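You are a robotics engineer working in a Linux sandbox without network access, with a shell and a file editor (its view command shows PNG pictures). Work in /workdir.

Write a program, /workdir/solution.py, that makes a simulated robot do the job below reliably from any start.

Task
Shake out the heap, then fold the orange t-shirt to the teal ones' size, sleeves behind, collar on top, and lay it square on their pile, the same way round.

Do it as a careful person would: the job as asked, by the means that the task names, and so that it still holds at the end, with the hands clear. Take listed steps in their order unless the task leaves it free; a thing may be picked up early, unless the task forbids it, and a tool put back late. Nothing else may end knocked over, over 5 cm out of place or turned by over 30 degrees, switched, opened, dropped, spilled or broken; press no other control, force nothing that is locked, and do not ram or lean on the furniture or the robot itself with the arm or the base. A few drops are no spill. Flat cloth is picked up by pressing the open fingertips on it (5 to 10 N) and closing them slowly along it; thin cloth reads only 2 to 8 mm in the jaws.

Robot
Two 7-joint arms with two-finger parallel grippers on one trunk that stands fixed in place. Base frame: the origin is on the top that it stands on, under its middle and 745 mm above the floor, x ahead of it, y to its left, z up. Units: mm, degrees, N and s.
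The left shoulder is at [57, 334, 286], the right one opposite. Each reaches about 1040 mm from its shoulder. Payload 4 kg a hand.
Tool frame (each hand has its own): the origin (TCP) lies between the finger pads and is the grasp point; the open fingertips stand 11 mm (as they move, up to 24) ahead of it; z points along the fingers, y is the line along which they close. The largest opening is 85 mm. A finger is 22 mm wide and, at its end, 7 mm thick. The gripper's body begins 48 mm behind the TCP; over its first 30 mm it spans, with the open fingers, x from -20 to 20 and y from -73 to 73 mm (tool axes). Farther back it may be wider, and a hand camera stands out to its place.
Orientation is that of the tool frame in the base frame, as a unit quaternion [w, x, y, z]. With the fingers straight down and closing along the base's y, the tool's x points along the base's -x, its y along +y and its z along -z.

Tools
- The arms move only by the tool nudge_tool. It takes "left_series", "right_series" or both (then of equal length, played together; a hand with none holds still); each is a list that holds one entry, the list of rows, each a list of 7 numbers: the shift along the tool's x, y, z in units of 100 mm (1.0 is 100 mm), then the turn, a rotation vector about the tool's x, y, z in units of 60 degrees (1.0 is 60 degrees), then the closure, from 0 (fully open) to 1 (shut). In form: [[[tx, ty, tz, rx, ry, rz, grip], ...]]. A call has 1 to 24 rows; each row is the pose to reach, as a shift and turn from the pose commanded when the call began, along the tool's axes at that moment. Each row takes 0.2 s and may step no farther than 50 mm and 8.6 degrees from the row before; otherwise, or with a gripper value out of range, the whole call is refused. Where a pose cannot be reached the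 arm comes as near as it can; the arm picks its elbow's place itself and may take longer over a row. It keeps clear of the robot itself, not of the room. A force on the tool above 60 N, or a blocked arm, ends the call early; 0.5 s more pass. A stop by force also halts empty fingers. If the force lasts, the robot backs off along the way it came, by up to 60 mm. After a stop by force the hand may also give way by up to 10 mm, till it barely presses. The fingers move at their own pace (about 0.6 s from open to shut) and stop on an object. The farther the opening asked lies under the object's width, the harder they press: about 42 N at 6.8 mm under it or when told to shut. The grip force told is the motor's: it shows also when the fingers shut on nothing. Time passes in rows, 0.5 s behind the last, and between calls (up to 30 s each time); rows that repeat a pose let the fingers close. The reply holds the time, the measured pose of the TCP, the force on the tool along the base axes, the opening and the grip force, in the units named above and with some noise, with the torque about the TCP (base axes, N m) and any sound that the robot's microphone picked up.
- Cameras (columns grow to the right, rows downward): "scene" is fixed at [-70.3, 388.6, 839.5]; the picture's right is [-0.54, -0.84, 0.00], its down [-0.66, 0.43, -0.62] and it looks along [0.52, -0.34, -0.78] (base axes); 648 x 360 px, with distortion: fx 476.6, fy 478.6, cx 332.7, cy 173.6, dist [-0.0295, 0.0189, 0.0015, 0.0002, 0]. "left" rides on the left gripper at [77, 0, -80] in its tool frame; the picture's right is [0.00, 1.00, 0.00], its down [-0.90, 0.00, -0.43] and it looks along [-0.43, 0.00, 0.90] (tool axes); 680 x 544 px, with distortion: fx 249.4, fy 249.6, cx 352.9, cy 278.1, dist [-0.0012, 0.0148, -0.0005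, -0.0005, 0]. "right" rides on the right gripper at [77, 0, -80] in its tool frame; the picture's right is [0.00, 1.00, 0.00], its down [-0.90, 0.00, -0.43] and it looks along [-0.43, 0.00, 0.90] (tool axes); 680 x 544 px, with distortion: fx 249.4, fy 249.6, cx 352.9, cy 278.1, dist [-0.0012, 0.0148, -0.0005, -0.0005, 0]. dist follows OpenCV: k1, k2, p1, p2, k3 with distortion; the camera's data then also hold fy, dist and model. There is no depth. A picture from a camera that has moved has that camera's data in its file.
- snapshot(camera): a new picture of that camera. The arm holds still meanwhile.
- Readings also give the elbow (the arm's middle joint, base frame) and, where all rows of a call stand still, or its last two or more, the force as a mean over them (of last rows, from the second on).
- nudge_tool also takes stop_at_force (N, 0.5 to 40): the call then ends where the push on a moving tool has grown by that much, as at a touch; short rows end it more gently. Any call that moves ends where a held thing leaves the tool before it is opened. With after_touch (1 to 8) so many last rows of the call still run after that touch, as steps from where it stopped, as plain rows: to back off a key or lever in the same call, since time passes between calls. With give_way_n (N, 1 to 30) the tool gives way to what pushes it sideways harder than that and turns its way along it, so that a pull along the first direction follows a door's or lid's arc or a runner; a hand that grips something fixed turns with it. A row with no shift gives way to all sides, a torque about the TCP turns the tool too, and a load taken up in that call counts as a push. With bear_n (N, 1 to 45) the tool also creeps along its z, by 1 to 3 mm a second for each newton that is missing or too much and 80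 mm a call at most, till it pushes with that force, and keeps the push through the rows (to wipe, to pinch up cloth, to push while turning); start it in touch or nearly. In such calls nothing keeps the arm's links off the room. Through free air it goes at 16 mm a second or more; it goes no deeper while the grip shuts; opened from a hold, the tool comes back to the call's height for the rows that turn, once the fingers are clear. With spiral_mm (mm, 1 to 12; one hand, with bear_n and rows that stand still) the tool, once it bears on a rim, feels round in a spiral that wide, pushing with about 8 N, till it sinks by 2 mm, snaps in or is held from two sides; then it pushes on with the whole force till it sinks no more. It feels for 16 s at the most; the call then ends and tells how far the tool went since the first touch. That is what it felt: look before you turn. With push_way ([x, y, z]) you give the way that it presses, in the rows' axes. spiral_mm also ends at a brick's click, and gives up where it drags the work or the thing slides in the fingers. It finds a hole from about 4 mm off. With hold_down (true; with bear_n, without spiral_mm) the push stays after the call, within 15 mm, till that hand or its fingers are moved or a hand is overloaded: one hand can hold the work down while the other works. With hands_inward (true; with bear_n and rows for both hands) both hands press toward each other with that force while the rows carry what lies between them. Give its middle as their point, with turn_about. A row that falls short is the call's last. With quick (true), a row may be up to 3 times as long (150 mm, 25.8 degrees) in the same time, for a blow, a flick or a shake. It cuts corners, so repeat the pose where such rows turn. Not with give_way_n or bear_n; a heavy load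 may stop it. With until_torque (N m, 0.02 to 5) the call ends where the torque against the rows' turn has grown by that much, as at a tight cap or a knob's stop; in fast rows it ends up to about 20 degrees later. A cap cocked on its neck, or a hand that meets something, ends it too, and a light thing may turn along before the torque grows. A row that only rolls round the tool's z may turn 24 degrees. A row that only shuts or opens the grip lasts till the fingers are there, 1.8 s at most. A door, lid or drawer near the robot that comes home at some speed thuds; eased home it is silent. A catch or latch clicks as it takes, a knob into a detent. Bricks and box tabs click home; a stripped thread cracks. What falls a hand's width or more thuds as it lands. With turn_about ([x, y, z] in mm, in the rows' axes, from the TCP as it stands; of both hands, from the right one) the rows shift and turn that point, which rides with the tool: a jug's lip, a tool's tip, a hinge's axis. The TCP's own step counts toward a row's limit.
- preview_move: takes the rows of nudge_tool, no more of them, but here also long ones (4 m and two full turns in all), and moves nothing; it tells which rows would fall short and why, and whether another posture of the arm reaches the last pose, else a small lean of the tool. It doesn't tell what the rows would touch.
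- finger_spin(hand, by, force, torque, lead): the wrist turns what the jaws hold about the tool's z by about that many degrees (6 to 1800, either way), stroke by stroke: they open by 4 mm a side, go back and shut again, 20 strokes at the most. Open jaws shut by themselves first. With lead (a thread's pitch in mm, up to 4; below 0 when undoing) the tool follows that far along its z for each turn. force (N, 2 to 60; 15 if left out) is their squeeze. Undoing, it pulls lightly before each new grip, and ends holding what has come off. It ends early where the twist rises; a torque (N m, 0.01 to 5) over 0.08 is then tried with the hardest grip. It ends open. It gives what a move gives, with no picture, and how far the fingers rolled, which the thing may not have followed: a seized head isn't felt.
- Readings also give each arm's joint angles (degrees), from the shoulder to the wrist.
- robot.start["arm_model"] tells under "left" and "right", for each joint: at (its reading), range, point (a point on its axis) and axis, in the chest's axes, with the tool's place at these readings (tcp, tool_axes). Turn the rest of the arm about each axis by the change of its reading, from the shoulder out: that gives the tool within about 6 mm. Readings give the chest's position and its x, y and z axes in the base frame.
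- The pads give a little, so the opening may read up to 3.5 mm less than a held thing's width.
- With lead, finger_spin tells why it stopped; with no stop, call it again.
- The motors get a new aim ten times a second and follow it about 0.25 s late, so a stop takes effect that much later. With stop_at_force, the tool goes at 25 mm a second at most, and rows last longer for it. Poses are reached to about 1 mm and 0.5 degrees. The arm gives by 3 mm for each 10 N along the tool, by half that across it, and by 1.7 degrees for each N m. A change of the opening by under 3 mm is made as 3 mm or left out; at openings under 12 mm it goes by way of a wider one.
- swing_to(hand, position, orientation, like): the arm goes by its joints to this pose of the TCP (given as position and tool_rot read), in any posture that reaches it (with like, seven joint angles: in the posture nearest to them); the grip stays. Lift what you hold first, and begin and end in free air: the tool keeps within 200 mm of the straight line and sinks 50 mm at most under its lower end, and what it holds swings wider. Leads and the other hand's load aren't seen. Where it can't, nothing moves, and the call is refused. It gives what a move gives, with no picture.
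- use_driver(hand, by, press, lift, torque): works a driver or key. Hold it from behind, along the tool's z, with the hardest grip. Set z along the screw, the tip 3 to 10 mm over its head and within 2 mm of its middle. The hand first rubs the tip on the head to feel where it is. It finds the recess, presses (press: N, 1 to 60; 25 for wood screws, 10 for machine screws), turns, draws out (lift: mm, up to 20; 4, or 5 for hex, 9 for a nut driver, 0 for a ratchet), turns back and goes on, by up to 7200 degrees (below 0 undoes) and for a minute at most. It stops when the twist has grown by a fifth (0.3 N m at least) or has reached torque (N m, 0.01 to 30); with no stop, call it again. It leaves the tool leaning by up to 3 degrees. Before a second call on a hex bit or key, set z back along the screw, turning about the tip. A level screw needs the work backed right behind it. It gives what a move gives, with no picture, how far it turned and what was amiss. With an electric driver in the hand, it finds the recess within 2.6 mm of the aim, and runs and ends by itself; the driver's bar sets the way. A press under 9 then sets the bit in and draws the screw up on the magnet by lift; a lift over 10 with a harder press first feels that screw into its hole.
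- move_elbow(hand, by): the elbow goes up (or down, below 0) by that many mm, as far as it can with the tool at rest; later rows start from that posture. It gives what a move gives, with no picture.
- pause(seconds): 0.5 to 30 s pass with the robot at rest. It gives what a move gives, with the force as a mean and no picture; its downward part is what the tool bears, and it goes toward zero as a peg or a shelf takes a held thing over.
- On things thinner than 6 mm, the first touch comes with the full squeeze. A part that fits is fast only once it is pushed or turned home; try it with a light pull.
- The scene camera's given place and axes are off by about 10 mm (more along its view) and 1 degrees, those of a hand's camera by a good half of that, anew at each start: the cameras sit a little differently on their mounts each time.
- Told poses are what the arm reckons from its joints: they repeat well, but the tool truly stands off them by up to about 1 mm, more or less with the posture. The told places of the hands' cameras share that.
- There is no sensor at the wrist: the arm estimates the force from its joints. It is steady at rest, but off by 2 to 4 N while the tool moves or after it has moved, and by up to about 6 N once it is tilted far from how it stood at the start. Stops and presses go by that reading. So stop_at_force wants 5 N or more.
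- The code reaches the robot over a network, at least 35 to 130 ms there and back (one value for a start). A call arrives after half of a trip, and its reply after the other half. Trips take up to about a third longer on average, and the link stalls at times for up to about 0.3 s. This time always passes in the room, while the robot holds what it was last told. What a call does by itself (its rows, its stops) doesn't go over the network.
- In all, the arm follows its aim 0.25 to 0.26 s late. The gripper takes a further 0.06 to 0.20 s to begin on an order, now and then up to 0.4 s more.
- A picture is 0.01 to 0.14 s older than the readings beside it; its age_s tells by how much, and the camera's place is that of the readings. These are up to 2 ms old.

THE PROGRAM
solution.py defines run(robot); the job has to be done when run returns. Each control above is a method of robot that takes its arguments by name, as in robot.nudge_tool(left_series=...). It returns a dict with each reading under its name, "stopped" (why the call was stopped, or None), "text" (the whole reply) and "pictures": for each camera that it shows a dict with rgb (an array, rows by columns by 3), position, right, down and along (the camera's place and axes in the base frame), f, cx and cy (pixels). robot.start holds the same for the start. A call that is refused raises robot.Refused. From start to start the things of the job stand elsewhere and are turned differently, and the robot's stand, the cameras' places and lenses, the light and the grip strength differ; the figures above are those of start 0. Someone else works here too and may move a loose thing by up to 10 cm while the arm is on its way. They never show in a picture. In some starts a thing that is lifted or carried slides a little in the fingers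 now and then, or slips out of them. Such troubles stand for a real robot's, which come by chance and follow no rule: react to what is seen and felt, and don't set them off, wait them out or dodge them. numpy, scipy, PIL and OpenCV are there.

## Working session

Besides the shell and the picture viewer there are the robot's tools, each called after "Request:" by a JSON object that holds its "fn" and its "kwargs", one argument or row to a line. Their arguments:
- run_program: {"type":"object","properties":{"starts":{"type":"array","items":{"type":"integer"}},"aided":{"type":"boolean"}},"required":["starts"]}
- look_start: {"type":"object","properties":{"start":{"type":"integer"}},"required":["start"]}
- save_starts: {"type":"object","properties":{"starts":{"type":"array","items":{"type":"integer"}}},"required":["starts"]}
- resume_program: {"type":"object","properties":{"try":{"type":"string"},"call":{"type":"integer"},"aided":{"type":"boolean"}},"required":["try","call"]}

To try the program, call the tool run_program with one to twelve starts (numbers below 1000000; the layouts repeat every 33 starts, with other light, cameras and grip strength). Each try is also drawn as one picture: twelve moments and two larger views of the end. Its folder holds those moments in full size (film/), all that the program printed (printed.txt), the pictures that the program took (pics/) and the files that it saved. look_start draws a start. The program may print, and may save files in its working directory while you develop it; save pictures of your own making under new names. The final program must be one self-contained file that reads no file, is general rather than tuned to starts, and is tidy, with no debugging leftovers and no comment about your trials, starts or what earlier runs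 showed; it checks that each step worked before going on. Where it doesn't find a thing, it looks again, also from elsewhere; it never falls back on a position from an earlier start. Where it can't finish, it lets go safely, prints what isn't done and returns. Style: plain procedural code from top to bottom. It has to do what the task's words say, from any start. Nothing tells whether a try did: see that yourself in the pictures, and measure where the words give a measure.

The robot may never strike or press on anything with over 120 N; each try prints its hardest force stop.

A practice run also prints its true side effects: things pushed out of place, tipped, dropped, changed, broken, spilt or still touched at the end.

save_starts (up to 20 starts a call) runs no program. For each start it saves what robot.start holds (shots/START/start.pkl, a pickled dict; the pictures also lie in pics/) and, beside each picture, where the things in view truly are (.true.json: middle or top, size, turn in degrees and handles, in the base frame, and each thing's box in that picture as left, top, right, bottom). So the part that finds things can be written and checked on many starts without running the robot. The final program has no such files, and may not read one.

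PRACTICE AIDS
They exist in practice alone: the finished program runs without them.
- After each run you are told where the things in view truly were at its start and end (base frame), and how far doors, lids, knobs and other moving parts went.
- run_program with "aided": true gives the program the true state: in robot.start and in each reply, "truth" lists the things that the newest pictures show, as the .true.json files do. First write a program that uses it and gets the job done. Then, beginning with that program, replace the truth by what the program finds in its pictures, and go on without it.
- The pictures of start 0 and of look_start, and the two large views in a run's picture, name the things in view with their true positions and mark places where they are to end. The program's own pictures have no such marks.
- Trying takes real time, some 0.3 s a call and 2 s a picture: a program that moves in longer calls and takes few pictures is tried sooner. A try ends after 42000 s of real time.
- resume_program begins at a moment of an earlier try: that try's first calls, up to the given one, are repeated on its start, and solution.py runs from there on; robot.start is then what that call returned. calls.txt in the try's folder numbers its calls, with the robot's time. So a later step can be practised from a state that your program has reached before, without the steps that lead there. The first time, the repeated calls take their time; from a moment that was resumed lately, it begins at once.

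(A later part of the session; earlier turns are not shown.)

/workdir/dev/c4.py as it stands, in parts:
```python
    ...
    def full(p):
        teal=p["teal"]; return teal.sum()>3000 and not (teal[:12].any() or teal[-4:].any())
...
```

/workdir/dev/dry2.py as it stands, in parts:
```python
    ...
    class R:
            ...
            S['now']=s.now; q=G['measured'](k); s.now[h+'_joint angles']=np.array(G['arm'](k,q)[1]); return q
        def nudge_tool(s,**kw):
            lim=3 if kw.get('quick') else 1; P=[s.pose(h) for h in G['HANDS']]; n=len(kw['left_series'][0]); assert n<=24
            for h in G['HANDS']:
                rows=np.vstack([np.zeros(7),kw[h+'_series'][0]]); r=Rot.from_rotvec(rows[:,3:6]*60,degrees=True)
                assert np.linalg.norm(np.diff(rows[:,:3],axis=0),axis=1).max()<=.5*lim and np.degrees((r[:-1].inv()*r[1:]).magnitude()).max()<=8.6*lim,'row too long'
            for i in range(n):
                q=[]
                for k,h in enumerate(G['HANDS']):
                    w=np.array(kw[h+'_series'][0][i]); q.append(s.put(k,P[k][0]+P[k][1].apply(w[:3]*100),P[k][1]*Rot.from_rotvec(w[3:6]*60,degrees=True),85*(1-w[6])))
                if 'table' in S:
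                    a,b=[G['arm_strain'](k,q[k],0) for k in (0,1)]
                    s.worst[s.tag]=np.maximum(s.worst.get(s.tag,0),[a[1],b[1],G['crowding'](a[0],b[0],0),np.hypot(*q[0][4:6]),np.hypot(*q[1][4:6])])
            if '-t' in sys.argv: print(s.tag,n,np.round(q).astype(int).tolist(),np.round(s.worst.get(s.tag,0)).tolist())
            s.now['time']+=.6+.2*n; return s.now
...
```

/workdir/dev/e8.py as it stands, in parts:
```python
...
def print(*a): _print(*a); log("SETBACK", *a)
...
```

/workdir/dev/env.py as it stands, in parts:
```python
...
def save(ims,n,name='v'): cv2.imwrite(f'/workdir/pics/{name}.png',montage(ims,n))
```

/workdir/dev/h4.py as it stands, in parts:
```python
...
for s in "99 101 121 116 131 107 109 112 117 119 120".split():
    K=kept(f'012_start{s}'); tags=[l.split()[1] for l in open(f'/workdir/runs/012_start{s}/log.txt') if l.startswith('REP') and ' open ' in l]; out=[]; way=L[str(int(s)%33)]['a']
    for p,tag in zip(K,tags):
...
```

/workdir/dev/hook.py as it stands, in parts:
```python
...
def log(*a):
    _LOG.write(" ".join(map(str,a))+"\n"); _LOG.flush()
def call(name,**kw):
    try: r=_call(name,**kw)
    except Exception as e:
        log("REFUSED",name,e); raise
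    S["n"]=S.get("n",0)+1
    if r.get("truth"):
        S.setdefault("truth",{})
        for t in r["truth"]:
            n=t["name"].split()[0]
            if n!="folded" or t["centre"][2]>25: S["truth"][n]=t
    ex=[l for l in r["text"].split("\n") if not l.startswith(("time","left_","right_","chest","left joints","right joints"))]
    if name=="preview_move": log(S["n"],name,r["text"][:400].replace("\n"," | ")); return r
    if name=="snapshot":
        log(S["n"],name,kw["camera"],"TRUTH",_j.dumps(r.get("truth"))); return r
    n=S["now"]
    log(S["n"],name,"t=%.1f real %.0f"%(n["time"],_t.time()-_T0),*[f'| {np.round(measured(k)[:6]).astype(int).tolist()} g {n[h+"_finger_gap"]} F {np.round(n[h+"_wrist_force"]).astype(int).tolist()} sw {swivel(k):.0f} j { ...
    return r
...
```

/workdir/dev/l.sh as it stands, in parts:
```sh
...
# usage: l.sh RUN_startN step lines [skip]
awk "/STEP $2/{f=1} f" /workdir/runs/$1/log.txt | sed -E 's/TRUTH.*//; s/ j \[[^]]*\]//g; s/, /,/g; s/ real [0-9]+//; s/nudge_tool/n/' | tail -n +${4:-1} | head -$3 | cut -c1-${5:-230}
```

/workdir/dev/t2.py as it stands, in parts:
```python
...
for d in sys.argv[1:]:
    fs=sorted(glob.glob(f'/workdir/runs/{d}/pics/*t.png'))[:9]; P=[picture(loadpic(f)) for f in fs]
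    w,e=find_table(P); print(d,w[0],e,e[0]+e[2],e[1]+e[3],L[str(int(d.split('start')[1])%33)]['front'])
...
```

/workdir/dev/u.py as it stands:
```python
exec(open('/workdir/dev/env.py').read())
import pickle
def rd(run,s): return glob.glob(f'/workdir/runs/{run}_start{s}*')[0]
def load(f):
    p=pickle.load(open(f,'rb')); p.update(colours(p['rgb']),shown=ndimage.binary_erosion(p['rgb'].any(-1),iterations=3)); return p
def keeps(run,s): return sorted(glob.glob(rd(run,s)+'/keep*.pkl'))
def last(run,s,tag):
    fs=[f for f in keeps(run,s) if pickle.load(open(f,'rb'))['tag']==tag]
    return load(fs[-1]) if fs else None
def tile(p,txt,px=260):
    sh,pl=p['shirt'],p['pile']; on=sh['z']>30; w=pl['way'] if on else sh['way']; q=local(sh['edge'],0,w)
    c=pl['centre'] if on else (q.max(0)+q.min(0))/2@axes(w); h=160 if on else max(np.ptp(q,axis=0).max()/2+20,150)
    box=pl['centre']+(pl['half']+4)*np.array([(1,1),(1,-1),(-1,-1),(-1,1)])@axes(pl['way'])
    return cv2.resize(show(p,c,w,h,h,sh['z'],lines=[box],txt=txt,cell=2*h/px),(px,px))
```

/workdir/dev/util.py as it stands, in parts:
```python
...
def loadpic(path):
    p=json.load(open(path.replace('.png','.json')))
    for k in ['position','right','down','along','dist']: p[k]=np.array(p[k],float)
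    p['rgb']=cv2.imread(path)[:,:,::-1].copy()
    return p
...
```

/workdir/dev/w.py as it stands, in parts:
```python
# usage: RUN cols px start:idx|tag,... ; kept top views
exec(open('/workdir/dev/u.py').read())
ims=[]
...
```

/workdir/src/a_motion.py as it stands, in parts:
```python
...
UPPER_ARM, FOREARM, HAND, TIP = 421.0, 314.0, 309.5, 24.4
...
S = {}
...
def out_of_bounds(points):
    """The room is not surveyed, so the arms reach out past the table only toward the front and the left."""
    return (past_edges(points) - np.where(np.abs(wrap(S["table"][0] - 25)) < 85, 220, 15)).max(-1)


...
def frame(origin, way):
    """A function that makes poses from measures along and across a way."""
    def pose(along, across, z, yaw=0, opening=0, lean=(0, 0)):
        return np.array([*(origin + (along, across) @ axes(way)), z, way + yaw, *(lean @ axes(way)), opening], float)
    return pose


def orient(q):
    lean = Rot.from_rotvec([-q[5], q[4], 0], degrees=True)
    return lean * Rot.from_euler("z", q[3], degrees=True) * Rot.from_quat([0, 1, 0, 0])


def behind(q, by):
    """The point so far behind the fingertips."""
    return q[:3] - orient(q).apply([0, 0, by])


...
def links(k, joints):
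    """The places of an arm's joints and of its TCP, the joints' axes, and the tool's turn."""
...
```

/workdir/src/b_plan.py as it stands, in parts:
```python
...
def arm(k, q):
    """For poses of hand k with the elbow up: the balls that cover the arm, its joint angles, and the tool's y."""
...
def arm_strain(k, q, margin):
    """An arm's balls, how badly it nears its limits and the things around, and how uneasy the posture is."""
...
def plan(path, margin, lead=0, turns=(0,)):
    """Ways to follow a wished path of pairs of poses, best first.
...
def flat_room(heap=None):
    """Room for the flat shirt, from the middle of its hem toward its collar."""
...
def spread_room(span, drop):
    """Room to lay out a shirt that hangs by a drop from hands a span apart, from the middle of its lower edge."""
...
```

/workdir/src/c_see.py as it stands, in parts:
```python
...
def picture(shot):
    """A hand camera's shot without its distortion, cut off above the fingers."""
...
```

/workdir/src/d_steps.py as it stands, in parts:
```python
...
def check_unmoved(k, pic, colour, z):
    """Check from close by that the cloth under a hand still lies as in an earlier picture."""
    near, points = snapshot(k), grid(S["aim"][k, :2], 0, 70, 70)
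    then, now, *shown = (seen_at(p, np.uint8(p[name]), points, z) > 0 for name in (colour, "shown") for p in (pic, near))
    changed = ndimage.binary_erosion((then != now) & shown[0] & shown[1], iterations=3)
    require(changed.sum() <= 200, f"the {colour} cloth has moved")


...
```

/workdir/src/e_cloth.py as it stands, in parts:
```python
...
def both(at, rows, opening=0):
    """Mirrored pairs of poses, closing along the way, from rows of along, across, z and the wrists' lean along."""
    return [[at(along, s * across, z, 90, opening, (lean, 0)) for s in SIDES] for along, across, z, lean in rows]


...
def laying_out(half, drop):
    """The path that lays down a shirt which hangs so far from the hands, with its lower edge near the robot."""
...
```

```bash
cd /workdir && cat > dev/m1.py <<'E'
# close-up checks: pictures that preceded "has moved"
exec(open('/workdir/dev/u.py').read())
def shots(run,s):
    d=rd(run,s); out=[]; K=[(pickle.load(open(f,'rb'))['n'],f) for f in keeps(run,s)]; ls=open(d+'/log.txt').read().split('\n')
    fs=[f for f in sorted(glob.glob(d+'/pics/*t.png')) if '/000_' not in f]
    for f,i in zip(fs,[i for i,l in enumerate(ls) if ' snapshot ' in l]):
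        n=int(ls[i].split()[0]); tag=(['STEP start']+[l for l in ls[:i] if l.startswith('STEP')])[-1][5:]; ks=[k for m,k in K if m<n]
        out.append(dict(f=f,keep=ks[-1] if ks else None,bad='has moved' in ls[i+1],tag=tag,close='preview' in ls[i-1] or 'preview' in ls[i-2] and 'snapshot' in ls[i-1],line=i,s=s))
    return out
def marked(f,txt,col='orange'):
    near=picture(loadpic(f)); im=near['rgb'][...,::-1].copy()
    cv2.drawContours(im,cv2.findContours(near[col].astype(np.uint8),0,1)[0],-1,(255,255,0),1); cv2.putText(im,txt+' '+f[-13:],(3,14),0,.5,(255,255,255)); return cv2.resize(im,(680,300))
E
cat > /tmp/a.py <<'E'
exec(open('/workdir/dev/m1.py').read())
ims=[]
for s in (170,176,187,190):
    c=[x for x in shots('014',s) if x['bad']]; print(s,len(c))
    for x in (c[0],c[-1])[:1+(s>180)]: ims.append(marked(x['f'],f"{s} {x['tag']}"))
save(ims,2)
E
python3 /tmp/a.py
```

```text
170 10
176 1
187 24
190 24
```

View /workdir/pics/v.png

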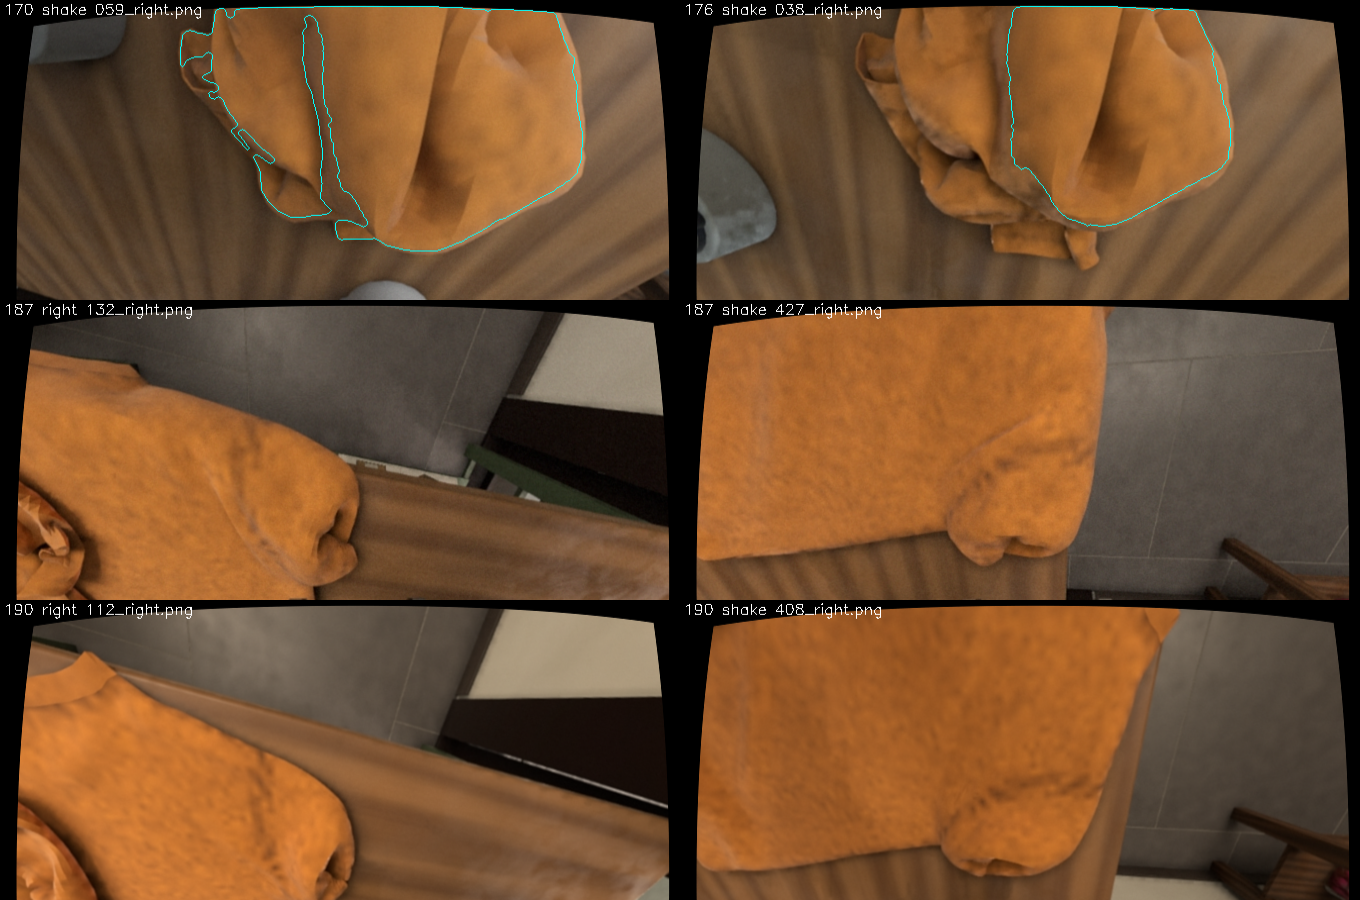

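```bash
cd /workdir; cat > /tmp/a.py <<'E'
exec(open('/workdir/dev/m1.py').read())
import matplotlib; matplotlib.use('Agg'); import matplotlib.pyplot as plt
fig,ax=plt.subplots(4,6,figsize=(18,10)); ax=ax.ravel(); n=0
for s in [165, 167, 168, 169, 170, 172, 176, 180, 182, 187, 188, 190]:
  X=shots('014',s)[:36]
  for cam in ('left','right'):
    a=ax[n]; n+=1; a.set_title(f'{s} {cam}',fontsize=9)
    for i,x in enumerate([x for x in X if cam in x['f']]):
        p=picture(loadpic(x['f'])); r,g,b=np.moveaxis(np.log(cv2.GaussianBlur(p['rgb'].astype(np.float32),(0,0),1)+4),-1,0); gl=1.3*r-b
        o=ndimage.binary_erosion(p['orange'],iterations=3); t=p['warm']&~ndimage.binary_dilation(p['orange'],iterations=6)
        if o.sum()>200: a.plot([i]*3,np.percentile(gl[o],[5,50,95]),'r.-' if x['close'] else 'm.-')
        if t.sum()>200: a.plot([i+.2]*3,np.percentile(gl[t],[20,50,98]),'k.-' if o.sum()>200 else 'c.-')
plt.tight_layout(); plt.savefig('/workdir/pics/v.png',dpi=80)
E
python3 /tmp/a.py
```

```text
Traceback (most recent call last):
  File "/tmp/a.py", line 2, in <module>
    import matplotlib; matplotlib.use('Agg'); import matplotlib.pyplot as plt
    ^^^^^^^^^^^^^^^^^
ModuleNotFoundError: No module named 'matplotlib'
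```

```bash
cd /workdir && cat > /tmp/a.py <<'E'
exec(open('/workdir/dev/m1.py').read())
ims=[]
for s in [165, 167, 168, 169, 170, 172, 176, 180, 182, 187, 188, 190]:
  X=shots('014',s)[:36]
  for cam in ('left','right'):
    im=np.full((200,220,3),255,np.uint8); Y=lambda v:int(200-(v-1.6)*110)
    for v in (2,2.5,3): cv2.line(im,(0,Y(v)),(215,Y(v)),(220,220,220))
    def pl(x,v,c): cv2.line(im,(x,Y(v[0])),(x,Y(v[2])),c,1); cv2.circle(im,(x,Y(v[1])),2,c,-1)
    for i,x in enumerate([x for x in X if cam in x['f']]):
        p=picture(loadpic(x['f'])); r,g,b=np.moveaxis(np.log(cv2.GaussianBlur(p['rgb'].astype(np.float32),(0,0),1)+4),-1,0); gl=1.3*r-b
        o=ndimage.binary_erosion(p['orange'],iterations=3); t=p['warm']&~ndimage.binary_dilation(p['orange'],iterations=6)
        if o.sum()>200: pl(5+i*9,np.percentile(gl[o],[5,50,95]),(0,0,255) if x['close'] else (255,0,255))
        if t.sum()>200: pl(8+i*9,np.percentile(gl[t],[20,50,98]),(0,0,0) if o.sum()>200 else (200,200,0))
    cv2.putText(im,f'{s} {cam}',(3,195),0,.4,(0,0,0)); ims.append(im)
save(ims,6)
E
python3 /tmp/a.py
```

```text
(no output)
```

View /workdir/pics/v.png

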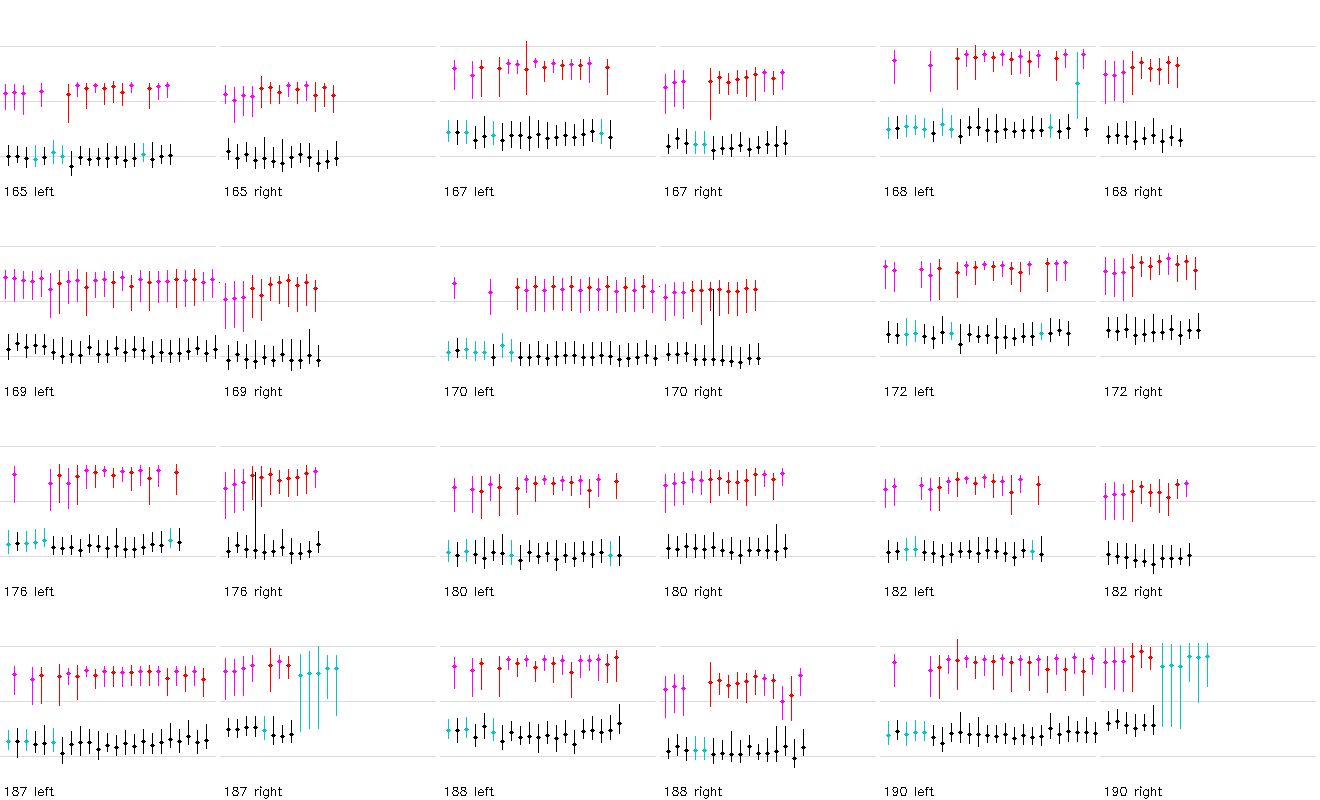

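```bash
cd /workdir; grep -n -B12 -A6 "forearm" runs/014_start169/log.txt | head -24 | sed -E 's/, /,/g; s/ real [0-9]+//; s/nudge_tool/n/' | cut -c1-330; python3 - <<'E'
import json
L=json.load(open('/workdir/dev/layouts.json')); print(L['4'])
for f in ('scene','left','right'):
  for t in json.load(open(f'/workdir/shots/4/pics/000_{f}.true.json'))['things']:
    if 'door' in t['name']: print(f,t)
E
```

```text
28-26 n t=64.2 | [241,19,253,58,4,-5] g 72.4 F [0,1,0] sw 1 j [59,14,0,96,-1,76,64] | [415,-198,287,269,6,-1] g 71.8 F [0,1,0] sw 2 j [16,15,-2,89,-2,82,71]
29-27 n t=65.1 | [250,60,177,71,5,-1] g 58.1 F [0,1,0] sw 0 j [54,14,3,113,-5,58,60] | [334,-199,193,267,10,-1] g 58.8 F [1,1,0] sw 2 j [18,13,-4,110,-4,66,67]
30-28 n t=66.3 | [246,59,100,84,1,8] g 45.1 F [1,0,0] sw 1 j [54,16,6,130,-14,30,59] | [224,-151,100,263,6,0] g 45.5 F [1,-2,0] sw 4 j [34,14,-10,134,-3,37,43]
31-29 preview_move every row is in reach
32-30 snapshot left TRUTH null
33-31 snapshot right TRUTH null
34-32 n t=69.8 | [246,59,3,85,0,9] g 5.9 F [1,1,2] sw 5 j [44,33,-7,136,-23,6,68] | [222,-152,3,264,0,4] g 5.2 F [1,1,8] sw 1 j [51,31,1,141,10,12,24]
35-33 n t=73.3 | [435,119,370,71,0,-1] g 4.5 F [0,1,-1] sw 5 j [41,17,17,71,-4,93,84] | [343,-120,370,249,9,8] g 3.1 F [-2,-2,1] sw 2 j [37,15,0,74,1,103,32]
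36-34 n t=77.6 | [468,203,350,71,0,-1] g 4.5 F [0,-1,0] sw 6 j [32,16,21,76,-5,90,97] | [311,-203,349,249,16,10] g 3.1 F [-1,1,-1] sw 1 j [30,10,2,86,1,102,42]
37-35 preview_move every row is in reach
38-36 n t=82.0 | [466,199,320,69,0,0] g 4.5 F [0,0,-1] sw 5 j [31,16,18,82,-5,83,98] | [312,-199,319,249,12,7] g 3.1 F [0,-1,1] sw 0 j [32,7,4,94,1,93,41]
39-37 preview_move every row is in reach
40:38 n t=84.7 | [329,173,298,46,10,-6] g 4.5 F [-1,0,-1] sw 2 j [41,10,12,94,-1,88,105] | [32,-137,297,226,-19,5] g 3.1 F [0,1,0] sw 40 j [25,-26,-65,111,-4,84,-40] !! ['the right forearm leant on something,up to 29 N','stops so far: 1','stopped in row 8 (right hand): the arm was blocked (forearm on something outside); the comm
41:SETBACK shake_out: stopped in row 8 (right hand): the arm was blocked (forearm on something outside); the commanded pose is now the measured one.
42-39 preview_move every row is in reach
43:40 n t=87.7 | [368,-112,70,51,5,2] g 4.5 F [0,1,-1] sw 1 j [52,44,1,82,-8,55,82] | [222,-277,71,224,3,20] g 3.1 F [0,0,-1] sw 26 j [4,30,-52,140,44,51,-49] !! ['the right forearm leant on something,up to 14 N','stops so far: 1']
44-41 n t=88.7 | [368,-113,74,52,5,3] g 30.4 F [0,0,-1] sw 1 j [52,44,1,83,-8,55,82] | [222,-276,74,224,3,20] g 30.4 F [-1,1,0] sw 26 j [3,30,-53,139,43,51,-48] !! ['stops so far: 1']
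45-42 n t=89.6 | [375,-108,150,52,5,3] g 30.4 F [0,1,-1] sw 0 j [52,38,3,77,-8,66,82] | [227,-248,146,224,3,20] g 30.4 F [0,-1,-2] sw 21 j [-4,20,-63,130,28,64,-34] !! ['stops so far: 1']
46-43 n t=91.2 | [369,-36,230,48,2,1] g 48.3 F [0,-1,-2] sw 0 j [50,26,3,83,-3,72,85] | [321,-307,225,219,15,11] g 48.3 F [-1,-1,0] sw 26 j [-34,23,-64,107,22,83,1] !! ['stops so far: 1']
47-44 swing_to t=94.7 | [369,-36,230,48,2,1] g 48.3 F [0,-1,-2] sw 0 j [50,26,3,82,-3,72,85] | [319,-307,223,219,16,12] g 48.3 F [0,-2,0] sw 1 j [14,12,-1,108,8,78,22] !! ['stops so far: 1']
48-45 n t=96.3 | [304,-48,311,46,1,0] g 67.2 F [0,0,-1] sw 1 j [56,19,0,78,-1,83,78] | [431,-309,302,213,7,4] g 67.2 F [0,0,0] sw 0 j [8,15,2,86,2,87,28] !! ['stops so far: 1']
49-46 n t=97.4 | [303,-107,390,43,0,0] g 84.7 F [0,1,-2] sw 1 j [61,27,1,51,0,102,76] | [483,-257,381,207,2,-1] g 85.0 F [0,1,1] sw 1 j [10,17,2,68,-2,97,19] !! ['stops so far: 1']
--
134-115 n t=203.9 | [276,-48,293,56,0,3] g 72.1 F [0,2,0] sw 3 j [55,16,-6,86,0,76,63] | [431,-299,286,226,7,-2] g 72.4 F [0,0,0] sw 5 j [-6,15,-12,89,0,83,41] !! ['stops so far: 1']
{'a': -45, 'front': 490.0, 'left': 735.0, 'tray': [455.0, 135.0], 'yaw': 33.0, 'heap': [237.0, -49.0], 'ends': [[253.0, 54.0], [189.0, -140.0]]}
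```

View /workdir/runs/014_start169/film.png

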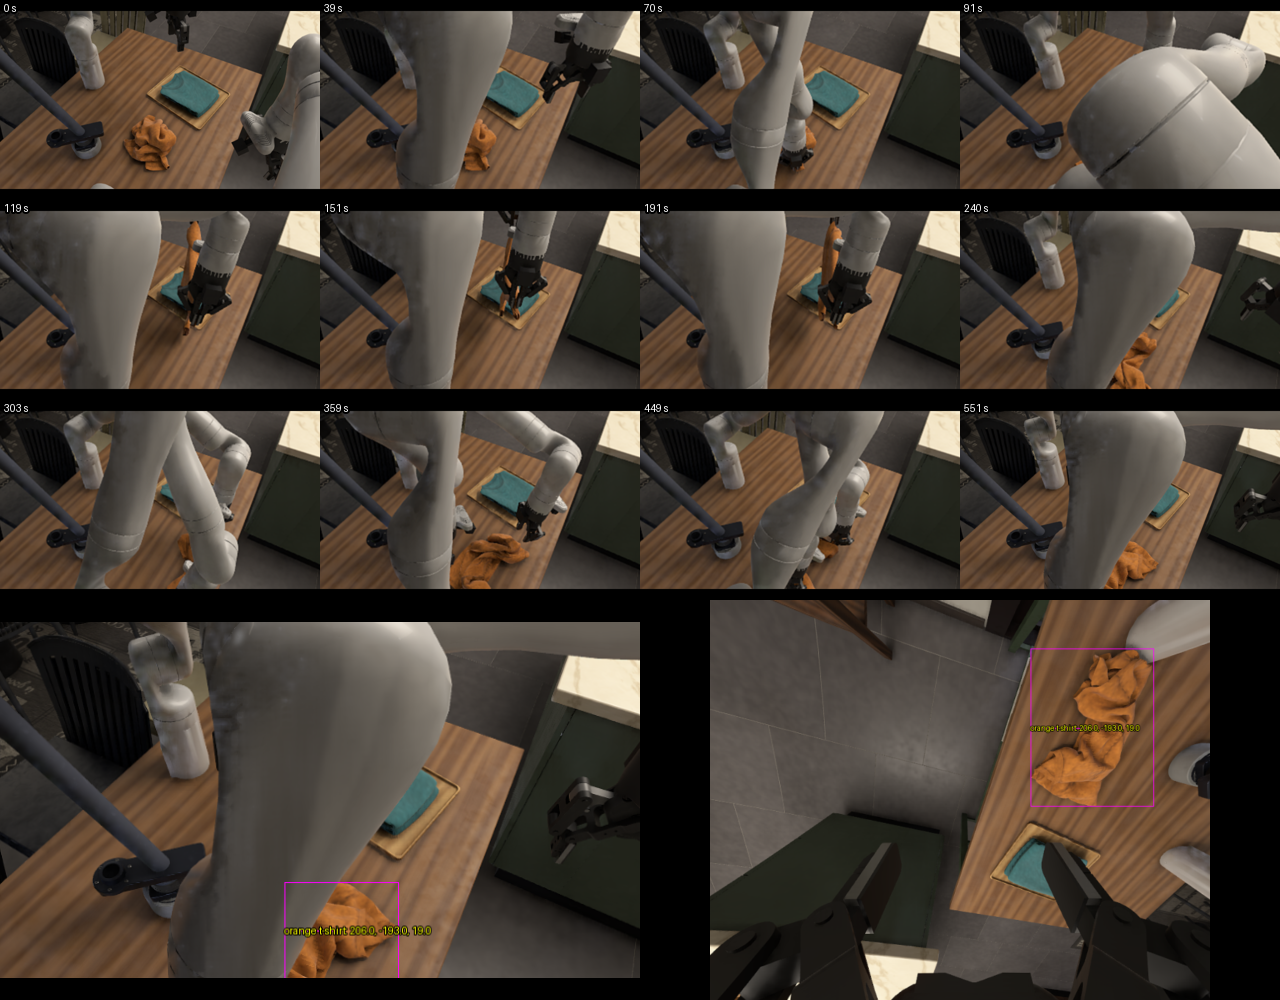

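```bash
cd /workdir && cat > dev/j1.py <<'E'
# per step: min j2, max swivel, max elbow beyond table (right/back edges), from the logs
exec(open('/workdir/dev/u.py').read())
import ast
def rows(run,s):
    tag='start'; out=[]
    for l in open(rd(run,s)+'/log.txt'):
        if l.startswith('STEP'): tag=l.split()[1]
        m=re.findall(r'\| (\[[^]]*\]) g (\S+) F (\[[^]]*\]) sw (\d+) j (\[[^]]*\])',l)
        if len(m)==2: out.append((tag,int(l.split()[0]),l.split()[1],[dict(q=np.array(eval(a)+[float(g)]),F=np.array(eval(F)),sw=int(sw),j=np.array(eval(j),float)) for a,g,F,sw,j in m]))
    return out
def setup(run,s):
    st=pickle.load(open(f'/workdir/shots/{int(s)%33}/start.pkl','rb')); l=[l for l in open(rd(run,s)+'/log.txt') if l.startswith('REP heap')][0]
    S.update(model=st['arm_model'],now=st,table=(L[str(int(s)%33)]['a']+90.*np.arange(4),np.array([float(x) for x in l.split('[')[-1].strip(']\n').split()])))
if __name__=='__main__' and len(sys.argv)>2 and 'j1' in sys.argv[0]:
  for s in sys.argv[2:]:
    setup(sys.argv[1],s); W={}
    for tag,n,name,h in rows(sys.argv[1],s):
        v=[[-h[k]['j'][1],h[k]['sw'],out_of_bounds(links(k,h[k]['j'])[0][3])+15] for k in (0,1)]
        W[tag]=np.maximum(W.get(tag,-999),v)
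    print(s,' '.join(f"{t}:L{-v[0,0]:.0f}/{v[0,1]:.0f} R{-v[1,0]:.0f}/{v[1,1]:.0f}/{v[1,2]:.0f}" for t,v in W.items() if t not in('start',)))
E
python3 dev/j1.py 014 165 167 168 169 170 172 176 180 182 187 188 190; python3 -c "
import json
for s in (4,25,0,22): print(s,json.load(open(f'/workdir/shots/{s}/pics/000_scene.json'))['position'])"; cat runs/014_start169/pics/000_scene.json | tr -d ' \n' | cut -c1-50
```

```text
165 tray:L14/17 R14/20/-219 shake:L12/6 R8/17/-241 flat:L10/11 R1/10/-184 left:L13/19 R11/17/-252 right:L12/13 R12/9/-268 half:L13/10 R6/18/-223 pile:L17/9 R14/16/-227
167 tray:L14/12 R14/11/-319 shake:L7/20 R-2/10/-307 flat:L12/12 R-14/16/-276 left:L15/22 R14/9/-305 right:L15/21 R15/10/-225 half:L13/14 R11/10/-224 pile:L8/9 R10/26/-320
168 tray:L16/27 R14/8/-346 shake:L10/21 R6/8/-323 flat:L10/10 R4/25/-303 left:L15/17 R11/4/-326 right:L14/19 R13/10/-206 half:L13/23 R13/14/-259 pile:L14/8 R11/18/-297
169 shake:L9/19 R-30/42/2
170 tray:L14/13 R14/4/-311 shake:L8/19 R-29/36/-121 flat:L10/8 R12/17/-286 left:L12/20 R14/15/-342 right:L12/18 R15/15/-299 half:L13/11 R14/41/-200 pile:L9/22 R15/18/-318 straighten:L-18/10 R14/4/-375
172 tray:L14/24 R14/14/-290 shake:L9/6 R6/4/-278 flat:L11/8 R-8/9/-177 left:L14/18 R14/14/-320 right:L14/17 R14/15/-269 half:L14/6 R8/15/-194 pile:L21/14 R14/15/-248
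176 shake:L12/6 R-34/36/-61 flat:L10/11 R0/11/-233 left:L16/21 R13/6/-278 right:L15/26 R14/7/-246 half:L15/17 R8/17/-272 pile:L15/18 R9/18/-270
180 tray:L14/12 R14/7/-310 shake:L7/12 R-27/30/-240 flat:L11/11 R-5/12/-360 left:L15/28 R13/8/-321 right:L17/23 R14/6/-255 half:L14/21 R11/16/-206 pile:L9/16 R13/20/-351
182 shake:L9/6 R-33/43/-44 flat:L11/7 R-10/13/-208 left:L16/27 R12/5/-284 right:L17/24 R14/5/-250 half:L20/10 R14/24/-203 pile:L10/21 R13/26/-274
187 tray:L14/8 R14/6/-251 shake:L7/20 R6/12/-163 flat:L12/13 R-3/13/-149 left:L15/31 R12/6/-223 right:L24/26 R8/5/-190
188 tray:L13/12 R7/21/-313 shake:L12/14 R0/11/-123 flat:L13/23 R-23/29/-259 left:L15/24 R13/7/-294 right:L19/30 R14/6/-217 half:L16/9 R15/20/-191 pile:L9/23 R8/10/-314
190 shake:L9/14 R-28/23/-113 flat:L10/12 R6/12/-181 left:L15/19 R13/6/-255 right:L21/26 R8/5/-214
4 [788.7, -23.0, 841.8]
25 [1031.9, -109.9, 711.0]
0 [-70.3, 388.6, 839.5]
22 [849.7, -349.3, 876.0]
{"position":[136.9,-496.1,822.6],"right":[0.9561,-
```

```bash
cd /workdir; cat > dev/p1.py <<'E'
# planned spread lay per layout
exec(open('/workdir/dev/u.py').read())
def stage(st,move=True):
    o=L[str(st)]; f,l=o['front']-5,o['left']-12; st0=pickle.load(open(f'/workdir/shots/{st}/start.pkl','rb'))
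    S.clear(); S.update(model=st0['arm_model'],now=st0,table=(o['a']+90.*np.arange(4),np.array([f,l,800-f,1090-l])),shirt={},pile=dict(centre=np.array(o['tray']),way=o['yaw']-90,half=np.array([110,91.]),top=42))
    *S['room'],(c,w,e)=flat_room(np.array(o['heap']))
    if e: S['pile'].update(centre=c,way=w); S['room']=flat_room()[:2]
    return e
if 'p1' in sys.argv[0]:
  for st in map(int,sys.argv[1:]):
    e=stage(st); air=frame(np.array([390,0]),S['room'][1]/2); S['aim']=np.array(both(air,[(0,213,320,0)])[0]); S['aim'][1,3]+=180
    path=laying_out(217,225); q=plan(path,12)[0]
    print(st,'moved' if e else '','room',S['room'][0].round(),S['room'][1],'spread',[np.round(x) for x in spread_room(434,225)])
    for p in q[:5]: print('   ',*[f"{np.round(p[k][[0,1,2,4,5]]).astype(int).tolist()} j2 {arm(k,p[k])[1][1]:.0f} s {arm_strain(k,p[k],12)[1]:.0f}" for k in (0,1)])
E
OMP_NUM_THREADS=1 python3 dev/p1.py 4 11 17 25 15 0
```

```text
4  room [110. -10.] -42.0 spread [array([195., -20.]), np.float64(-47.0)]
    [313, 172, 295, 11, -7] j2 10 s 0 [-4, -124, 295, -20, 5] j2 -1 s 0
    [341, 143, 267, 8, -6] j2 13 s 0 [23, -153, 267, -25, 11] j2 2 s 0
    [378, 96, 225, 4, -3] j2 19 s 0 [68, -194, 225, -8, 28] j2 6 s 0
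    [444, -7, 120, 2, -1] j2 38 s 0 [166, -266, 120, 7, 22] j2 12 s 0
    [488, -55, 55, 1, -1] j2 49 s 0 [210, -314, 55, 14, 15] j2 24 s 0
11  room [140. -30.] -42.0 spread [array([211., -26.]), np.float64(-52.0)]
    [345, 155, 295, 8, -5] j2 11 s 0 [3, -113, 295, -17, 3] j2 -3 s 0
    [369, 123, 267, 5, -4] j2 15 s 0 [27, -144, 267, -3, 22] j2 4 s 0
    [402, 73, 225, 2, -2] j2 21 s 0 [68, -188, 225, 6, 29] j2 7 s 0
    [459, -35, 120, 1, -1] j2 41 s 0 [159, -269, 120, 15, 18] j2 12 s 0
    [499, -87, 55, 1, -1] j2 53 s 0 [199, -321, 55, 19, 8] j2 24 s 1
17  room [130. -40.] -42.0 spread [array([192., -15.]), np.float64(-47.0)]
    [310, 176, 295, 11, -8] j2 9 s 0 [-7, -120, 295, -25, 2] j2 1 s 0
    [338, 147, 267, 9, -6] j2 13 s 0 [20, -149, 267, -26, 10] j2 3 s 0
    [375, 100, 225, 4, -3] j2 18 s 0 [65, -189, 225, -8, 28] j2 6 s 0
    [441, -3, 120, 2, -1] j2 37 s 0 [163, -262, 120, 7, 22] j2 12 s 0
    [485, -50, 55, 1, -1] j2 49 s 0 [207, -310, 55, 14, 16] j2 24 s 0
25  room [140.  20.] -42.0 spread [array([206., -26.]), np.float64(-42.0)]
    [307, 175, 295, 12, -8] j2 9 s 0 [16, -147, 295, -25, 9] j2 1 s 0
    [336, 149, 267, 9, -6] j2 13 s 0 [46, -174, 267, -26, 14] j2 1 s 0
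    [378, 105, 225, 4, -3] j2 18 s 0 [94, -210, 225, -9, 30] j2 6 s 0
    [452, 8, 120, 2, -2] j2 37 s 0 [198, -274, 120, 7, 20] j2 11 s 0
    [500, -35, 55, 1, -1] j2 49 s 0 [246, -318, 55, 10, 9] j2 21 s 0
15 moved room [160. -40.] -42.0 spread [array([188., -24.]), np.float64(-42.0)]
    [288, 177, 295, 13, -9] j2 9 s 0 [-2, -146, 295, -18, 8] j2 -2 s 0
    [318, 150, 267, 10, -8] j2 13 s 0 [27, -172, 267, -7, 19] j2 -2 s 0
    [359, 106, 225, 5, -3] j2 17 s 0 [75, -209, 225, 4, 31] j2 6 s 0
    [434, 10, 120, 2, -2] j2 36 s 0 [179, -273, 120, 11, 20] j2 12 s 0
    [482, -34, 55, 1, -1] j2 47 s 0 [228, -316, 55, 13, 11] j2 22 s 0
0 moved room [160. 220.] -57.0 spread [array([227., 228.]), np.float64(-67.0)]
    [403, 368, 295, 8, -13] j2 12 s 0 [3, 198, 295, 0, 0] j2 31 s 0
    [419, 331, 267, 7, -8] j2 14 s 0 [19, 161, 267, 0, 0] j2 26 s 0
    [437, 274, 225, 3, -3] j2 16 s 0 [47, 108, 225, 0, 1] j2 21 s 0
    [464, 154, 120, 2, -1] j2 30 s 0 [114, 6, 120, 0, 1] j2 19 s 0
    [489, 95, 55, 1, -1] j2 40 s 0 [140, -54, 55, 0, 2] j2 23 s 0
```

```bash
cd /workdir && cat > dev/j2.py <<'E'
exec(open('/workdir/dev/j1.py').read())
def sim(k,joints,path,W=np.ones(7),rep=2):
    out=[]
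    for q in np.repeat(path,rep,axis=0):
        points, shafts, turn = links(k, joints)
        miss = np.r_[(behind(q, TIP) - points[7]) / 1000, (orient(q) * turn.inv()).as_rotvec()]
        rates = np.vstack([np.cross(shafts, points[7] - points[:7]).T / 1000, shafts.T])
        change = np.degrees(np.linalg.lstsq(rates*W, miss, rcond=0.003)[0])*W
        joints = joints + change / max(1, np.abs(change).max() / 15); out.append(out_of_bounds(links(k,joints)[0][3])+15)
    return joints,max(out)
if 'j2' in sys.argv[0]:
  for s in (169,170,176,180,182,190,188,167):
    setup('014',s); R=rows('014',s)
    for a,b in zip(R,R[1:]):
        if b[3][1]['j'][1]<-12 and a[3][1]['j'][1]>-12 and b[2]=='nudge_tool':
            j,o=sim(1,a[3][1]['j'],np.linspace(a[3][1]['q'],b[3][1]['q'],10)[1:])
            print(s,b[0],b[3][1]['q'][:6],'real',b[3][1]['j'],round(out_of_bounds(links(1,b[3][1]['j'])[0][3])+15),'sim',j.round(),round(o))
E
python3 dev/j2.py | sed 's/\. / /g; s/  */ /g'
```

```text
169 shake [ 32 -137 297 226 -19 5.] real [ 25 -26 -65 111 -4 84 -40.] 2 sim [ 46 -12 -62 111 7 84 -61.] -53
169 shake [ 42 -147 297 231 -21 9.] real [ 19 -27 -68 111 -3 86 -32.] 1 sim [ 38 -10 -70 111 8 87 -57.] -61
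169 shake [ 16 -144 296 228 -17 8.] real [ 23 -23 -70 110 -4 87 -41.] -18 sim [ 26 -21 -70 110 -3 87 -44.] -29
169 shake [ 33 -135 296 226 -19 5.] real [ 26 -24 -66 111 -2 84 -42.] -9 sim [ 50 -10 -60 111 8 84 -64.] -61
170 shake [ 7 -120 296 228 -14 3.] real [ 25 -23 -66 109 -7 84 -40.] -121 sim [ 27 -23 -65 110 -6 83 -41.] -122
176 shake [ 5 -113 295 217 -20 3.] real [ 23 -24 -74 108 -3 83 -57.] -61 sim [ 71 -0 -54 108 15 86 -90.] -132
180 shake [ 13 -174 298 239 -19 13.] real [ 27 -19 -73 110 -1 91 -38.] -240 sim [ 27 -18 -74 110 -1 91 -39.] -240
182 shake [ -8 -119 294 223 -25 3.] real [ 21 -28 -78 107 -4 85 -53.] -44 sim [ 74 7 -65 107 21 91 -100.] -128
190 shake [ 254 -326 56 229 8 10.] real [-133 -28 -131 140 -20 32 68.] -385 sim [ -29 89 -113 140 59 109 -67.] -15
188 flat [ 189 -219 213 203 -6 11.] real [134 -23 53 132 26 75 -73.] -259 sim [129 -21 50 132 24 74 -69.] -275
167 flat [ 212 -195 212 201 -1 4.] real [104 -14 46 129 15 65 -45.] -290 sim [110 -16 51 129 17 65 -48.] -294
```

```bash
cd /workdir; for s in 165 167 168 170 172 180 187 188; do echo == $s; awk '/STEP/{f=0} /STEP tray/{f=1;c=0} f&&/preview/{c=5} c>0{c--; if($2=="nudge_tool")print}' runs/014_start$s/log.txt | sed -E 's/ sw [0-9]+ j \[[^]]*\]//g; s/, /,/g; s/ real [0-9]+//; s/nudge_tool/n/; s/\| \[[^]]*\] g 8[45][.0-9]* F \[[^]]*\]//' | awk 'NR%3!=0' | cut -c1-130; done
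cat > /tmp/a.py <<'E'
exec(open('/workdir/dev/m1.py').read())
ims=[]
for s in (165,180,188):
    c=[x for x in shots('014',s) if x['tag']=='tray']
    for x in c[:{165:2,180:2,188:4}[s]]: ims.append(marked(x['f'],f"{s} {x['tag']}",'teal'))
save(ims,2)
E
python3 /tmp/a.py
```

```text
== 165
33 n t=63.5 | [508,322,6,160,12,18] g 6.8 F [0,-1,1] 
34 n t=65.5 | [617,371,6,139,13,8] g 6.1 F [-4,4,3] 
156 n t=264.0  | [461,182,6,315,-12,-13] g 6.1 F [-2,-1,1]
157 n t=265.8  | [428,88,7,341,-9,-15] g 6.1 F [2,3,2]
== 167
32 n t=63.0 | [520,99,6,115,26,6] g 7.2 F [0,-2,2] 
33 n t=67.1 | [441,330,6,135,14,7] g 6.0 F [0,-2,4] 
160 n t=280.2  | [453,149,5,226,16,-17] g 7.2 F [1,1,0]
161 n t=284.0  | [472,-70,6,205,3,-8] g 5.6 F [0,0,-3]
== 168
31 n t=61.5 | [484,164,7,155,9,12] g 6.0 F [0,1,-1] 
32 n t=63.8 | [580,278,7,134,12,6] g 5.5 F [2,1,1] 
159 n t=270.3 | [572,274,6,135,17,10] g 6.7 F [1,-2,2] 
160 n t=272.5 | [481,161,5,155,0,0] g 4.8 F [0,2,3] 
== 170
31 n t=62.7 | [469,221,6,163,9,17] g 6.5 F [1,0,0] 
32 n t=65.4 | [438,385,7,141,12,9] g 5.9 F [1,0,5] 
== 172
32 n t=71.4 | [472,290,6,152,12,13] g 6.4 F [1,0,1] 
33 n t=73.9 | [643,299,7,135,13,6] g 5.9 F [0,1,1] 
150 n t=257.9  | [480,125,5,317,-17,-19] g 7.3 F [-1,0,-1]
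151 n t=260.6  | [364,86,6,332,-11,-16] g 6.4 F [-1,-1,-1]
== 180
33 n t=66.3 | [491,49,13,116,17,5] g 0.0 F [1,-1,13] 
34 n t=67.4 | [490,51,10,117,17,5] g 31.3 F [-1,1,4] 
46 n t=83.7 | [465,251,7,135,11,6] g 5.8 F [-1,-3,3] 
47 n t=84.9 | [465,252,9,135,12,6] g 20.2 F [0,0,1] 
169 n t=297.9  | [448,-120,7,207,4,-8] g 5.0 F [0,4,4]
170 n t=298.9  | [447,-120,9,207,5,-8] g 20.2 F [0,-1,-1]
== 187
32 n t=64.0 | [464,80,7,130,19,10] g 6.4 F [-1,-3,1] 
33 n t=67.8 | [421,298,7,134,13,6] g 5.6 F [0,-2,-1] 
== 188
33 n t=67.6 | [472,125,6,142,10,8] g 6.0 F [1,1,0] 
34 n t=70.2 | [412,299,6,135,12,7] g 6.0 F [2,-1,3] 
161 n t=279.2  | [450,40,6,227,9,-7] g 0.0 F [1,-1,1] !! ['heard: thud']
162 n t=280.2  | [450,40,9,227,9,-7] g 30.0 F [0,2,-1]
175 n t=304.4  | [521,-58,9,52,10,-5] g 1.5 F [-3,0,7]
176 n t=305.3  | [522,-59,10,52,10,-5] g 19.5 F [0,0,2]
188 n t=319.4 | [353,141,17,119,13,3] g 30.0 F [1,0,3] 
```

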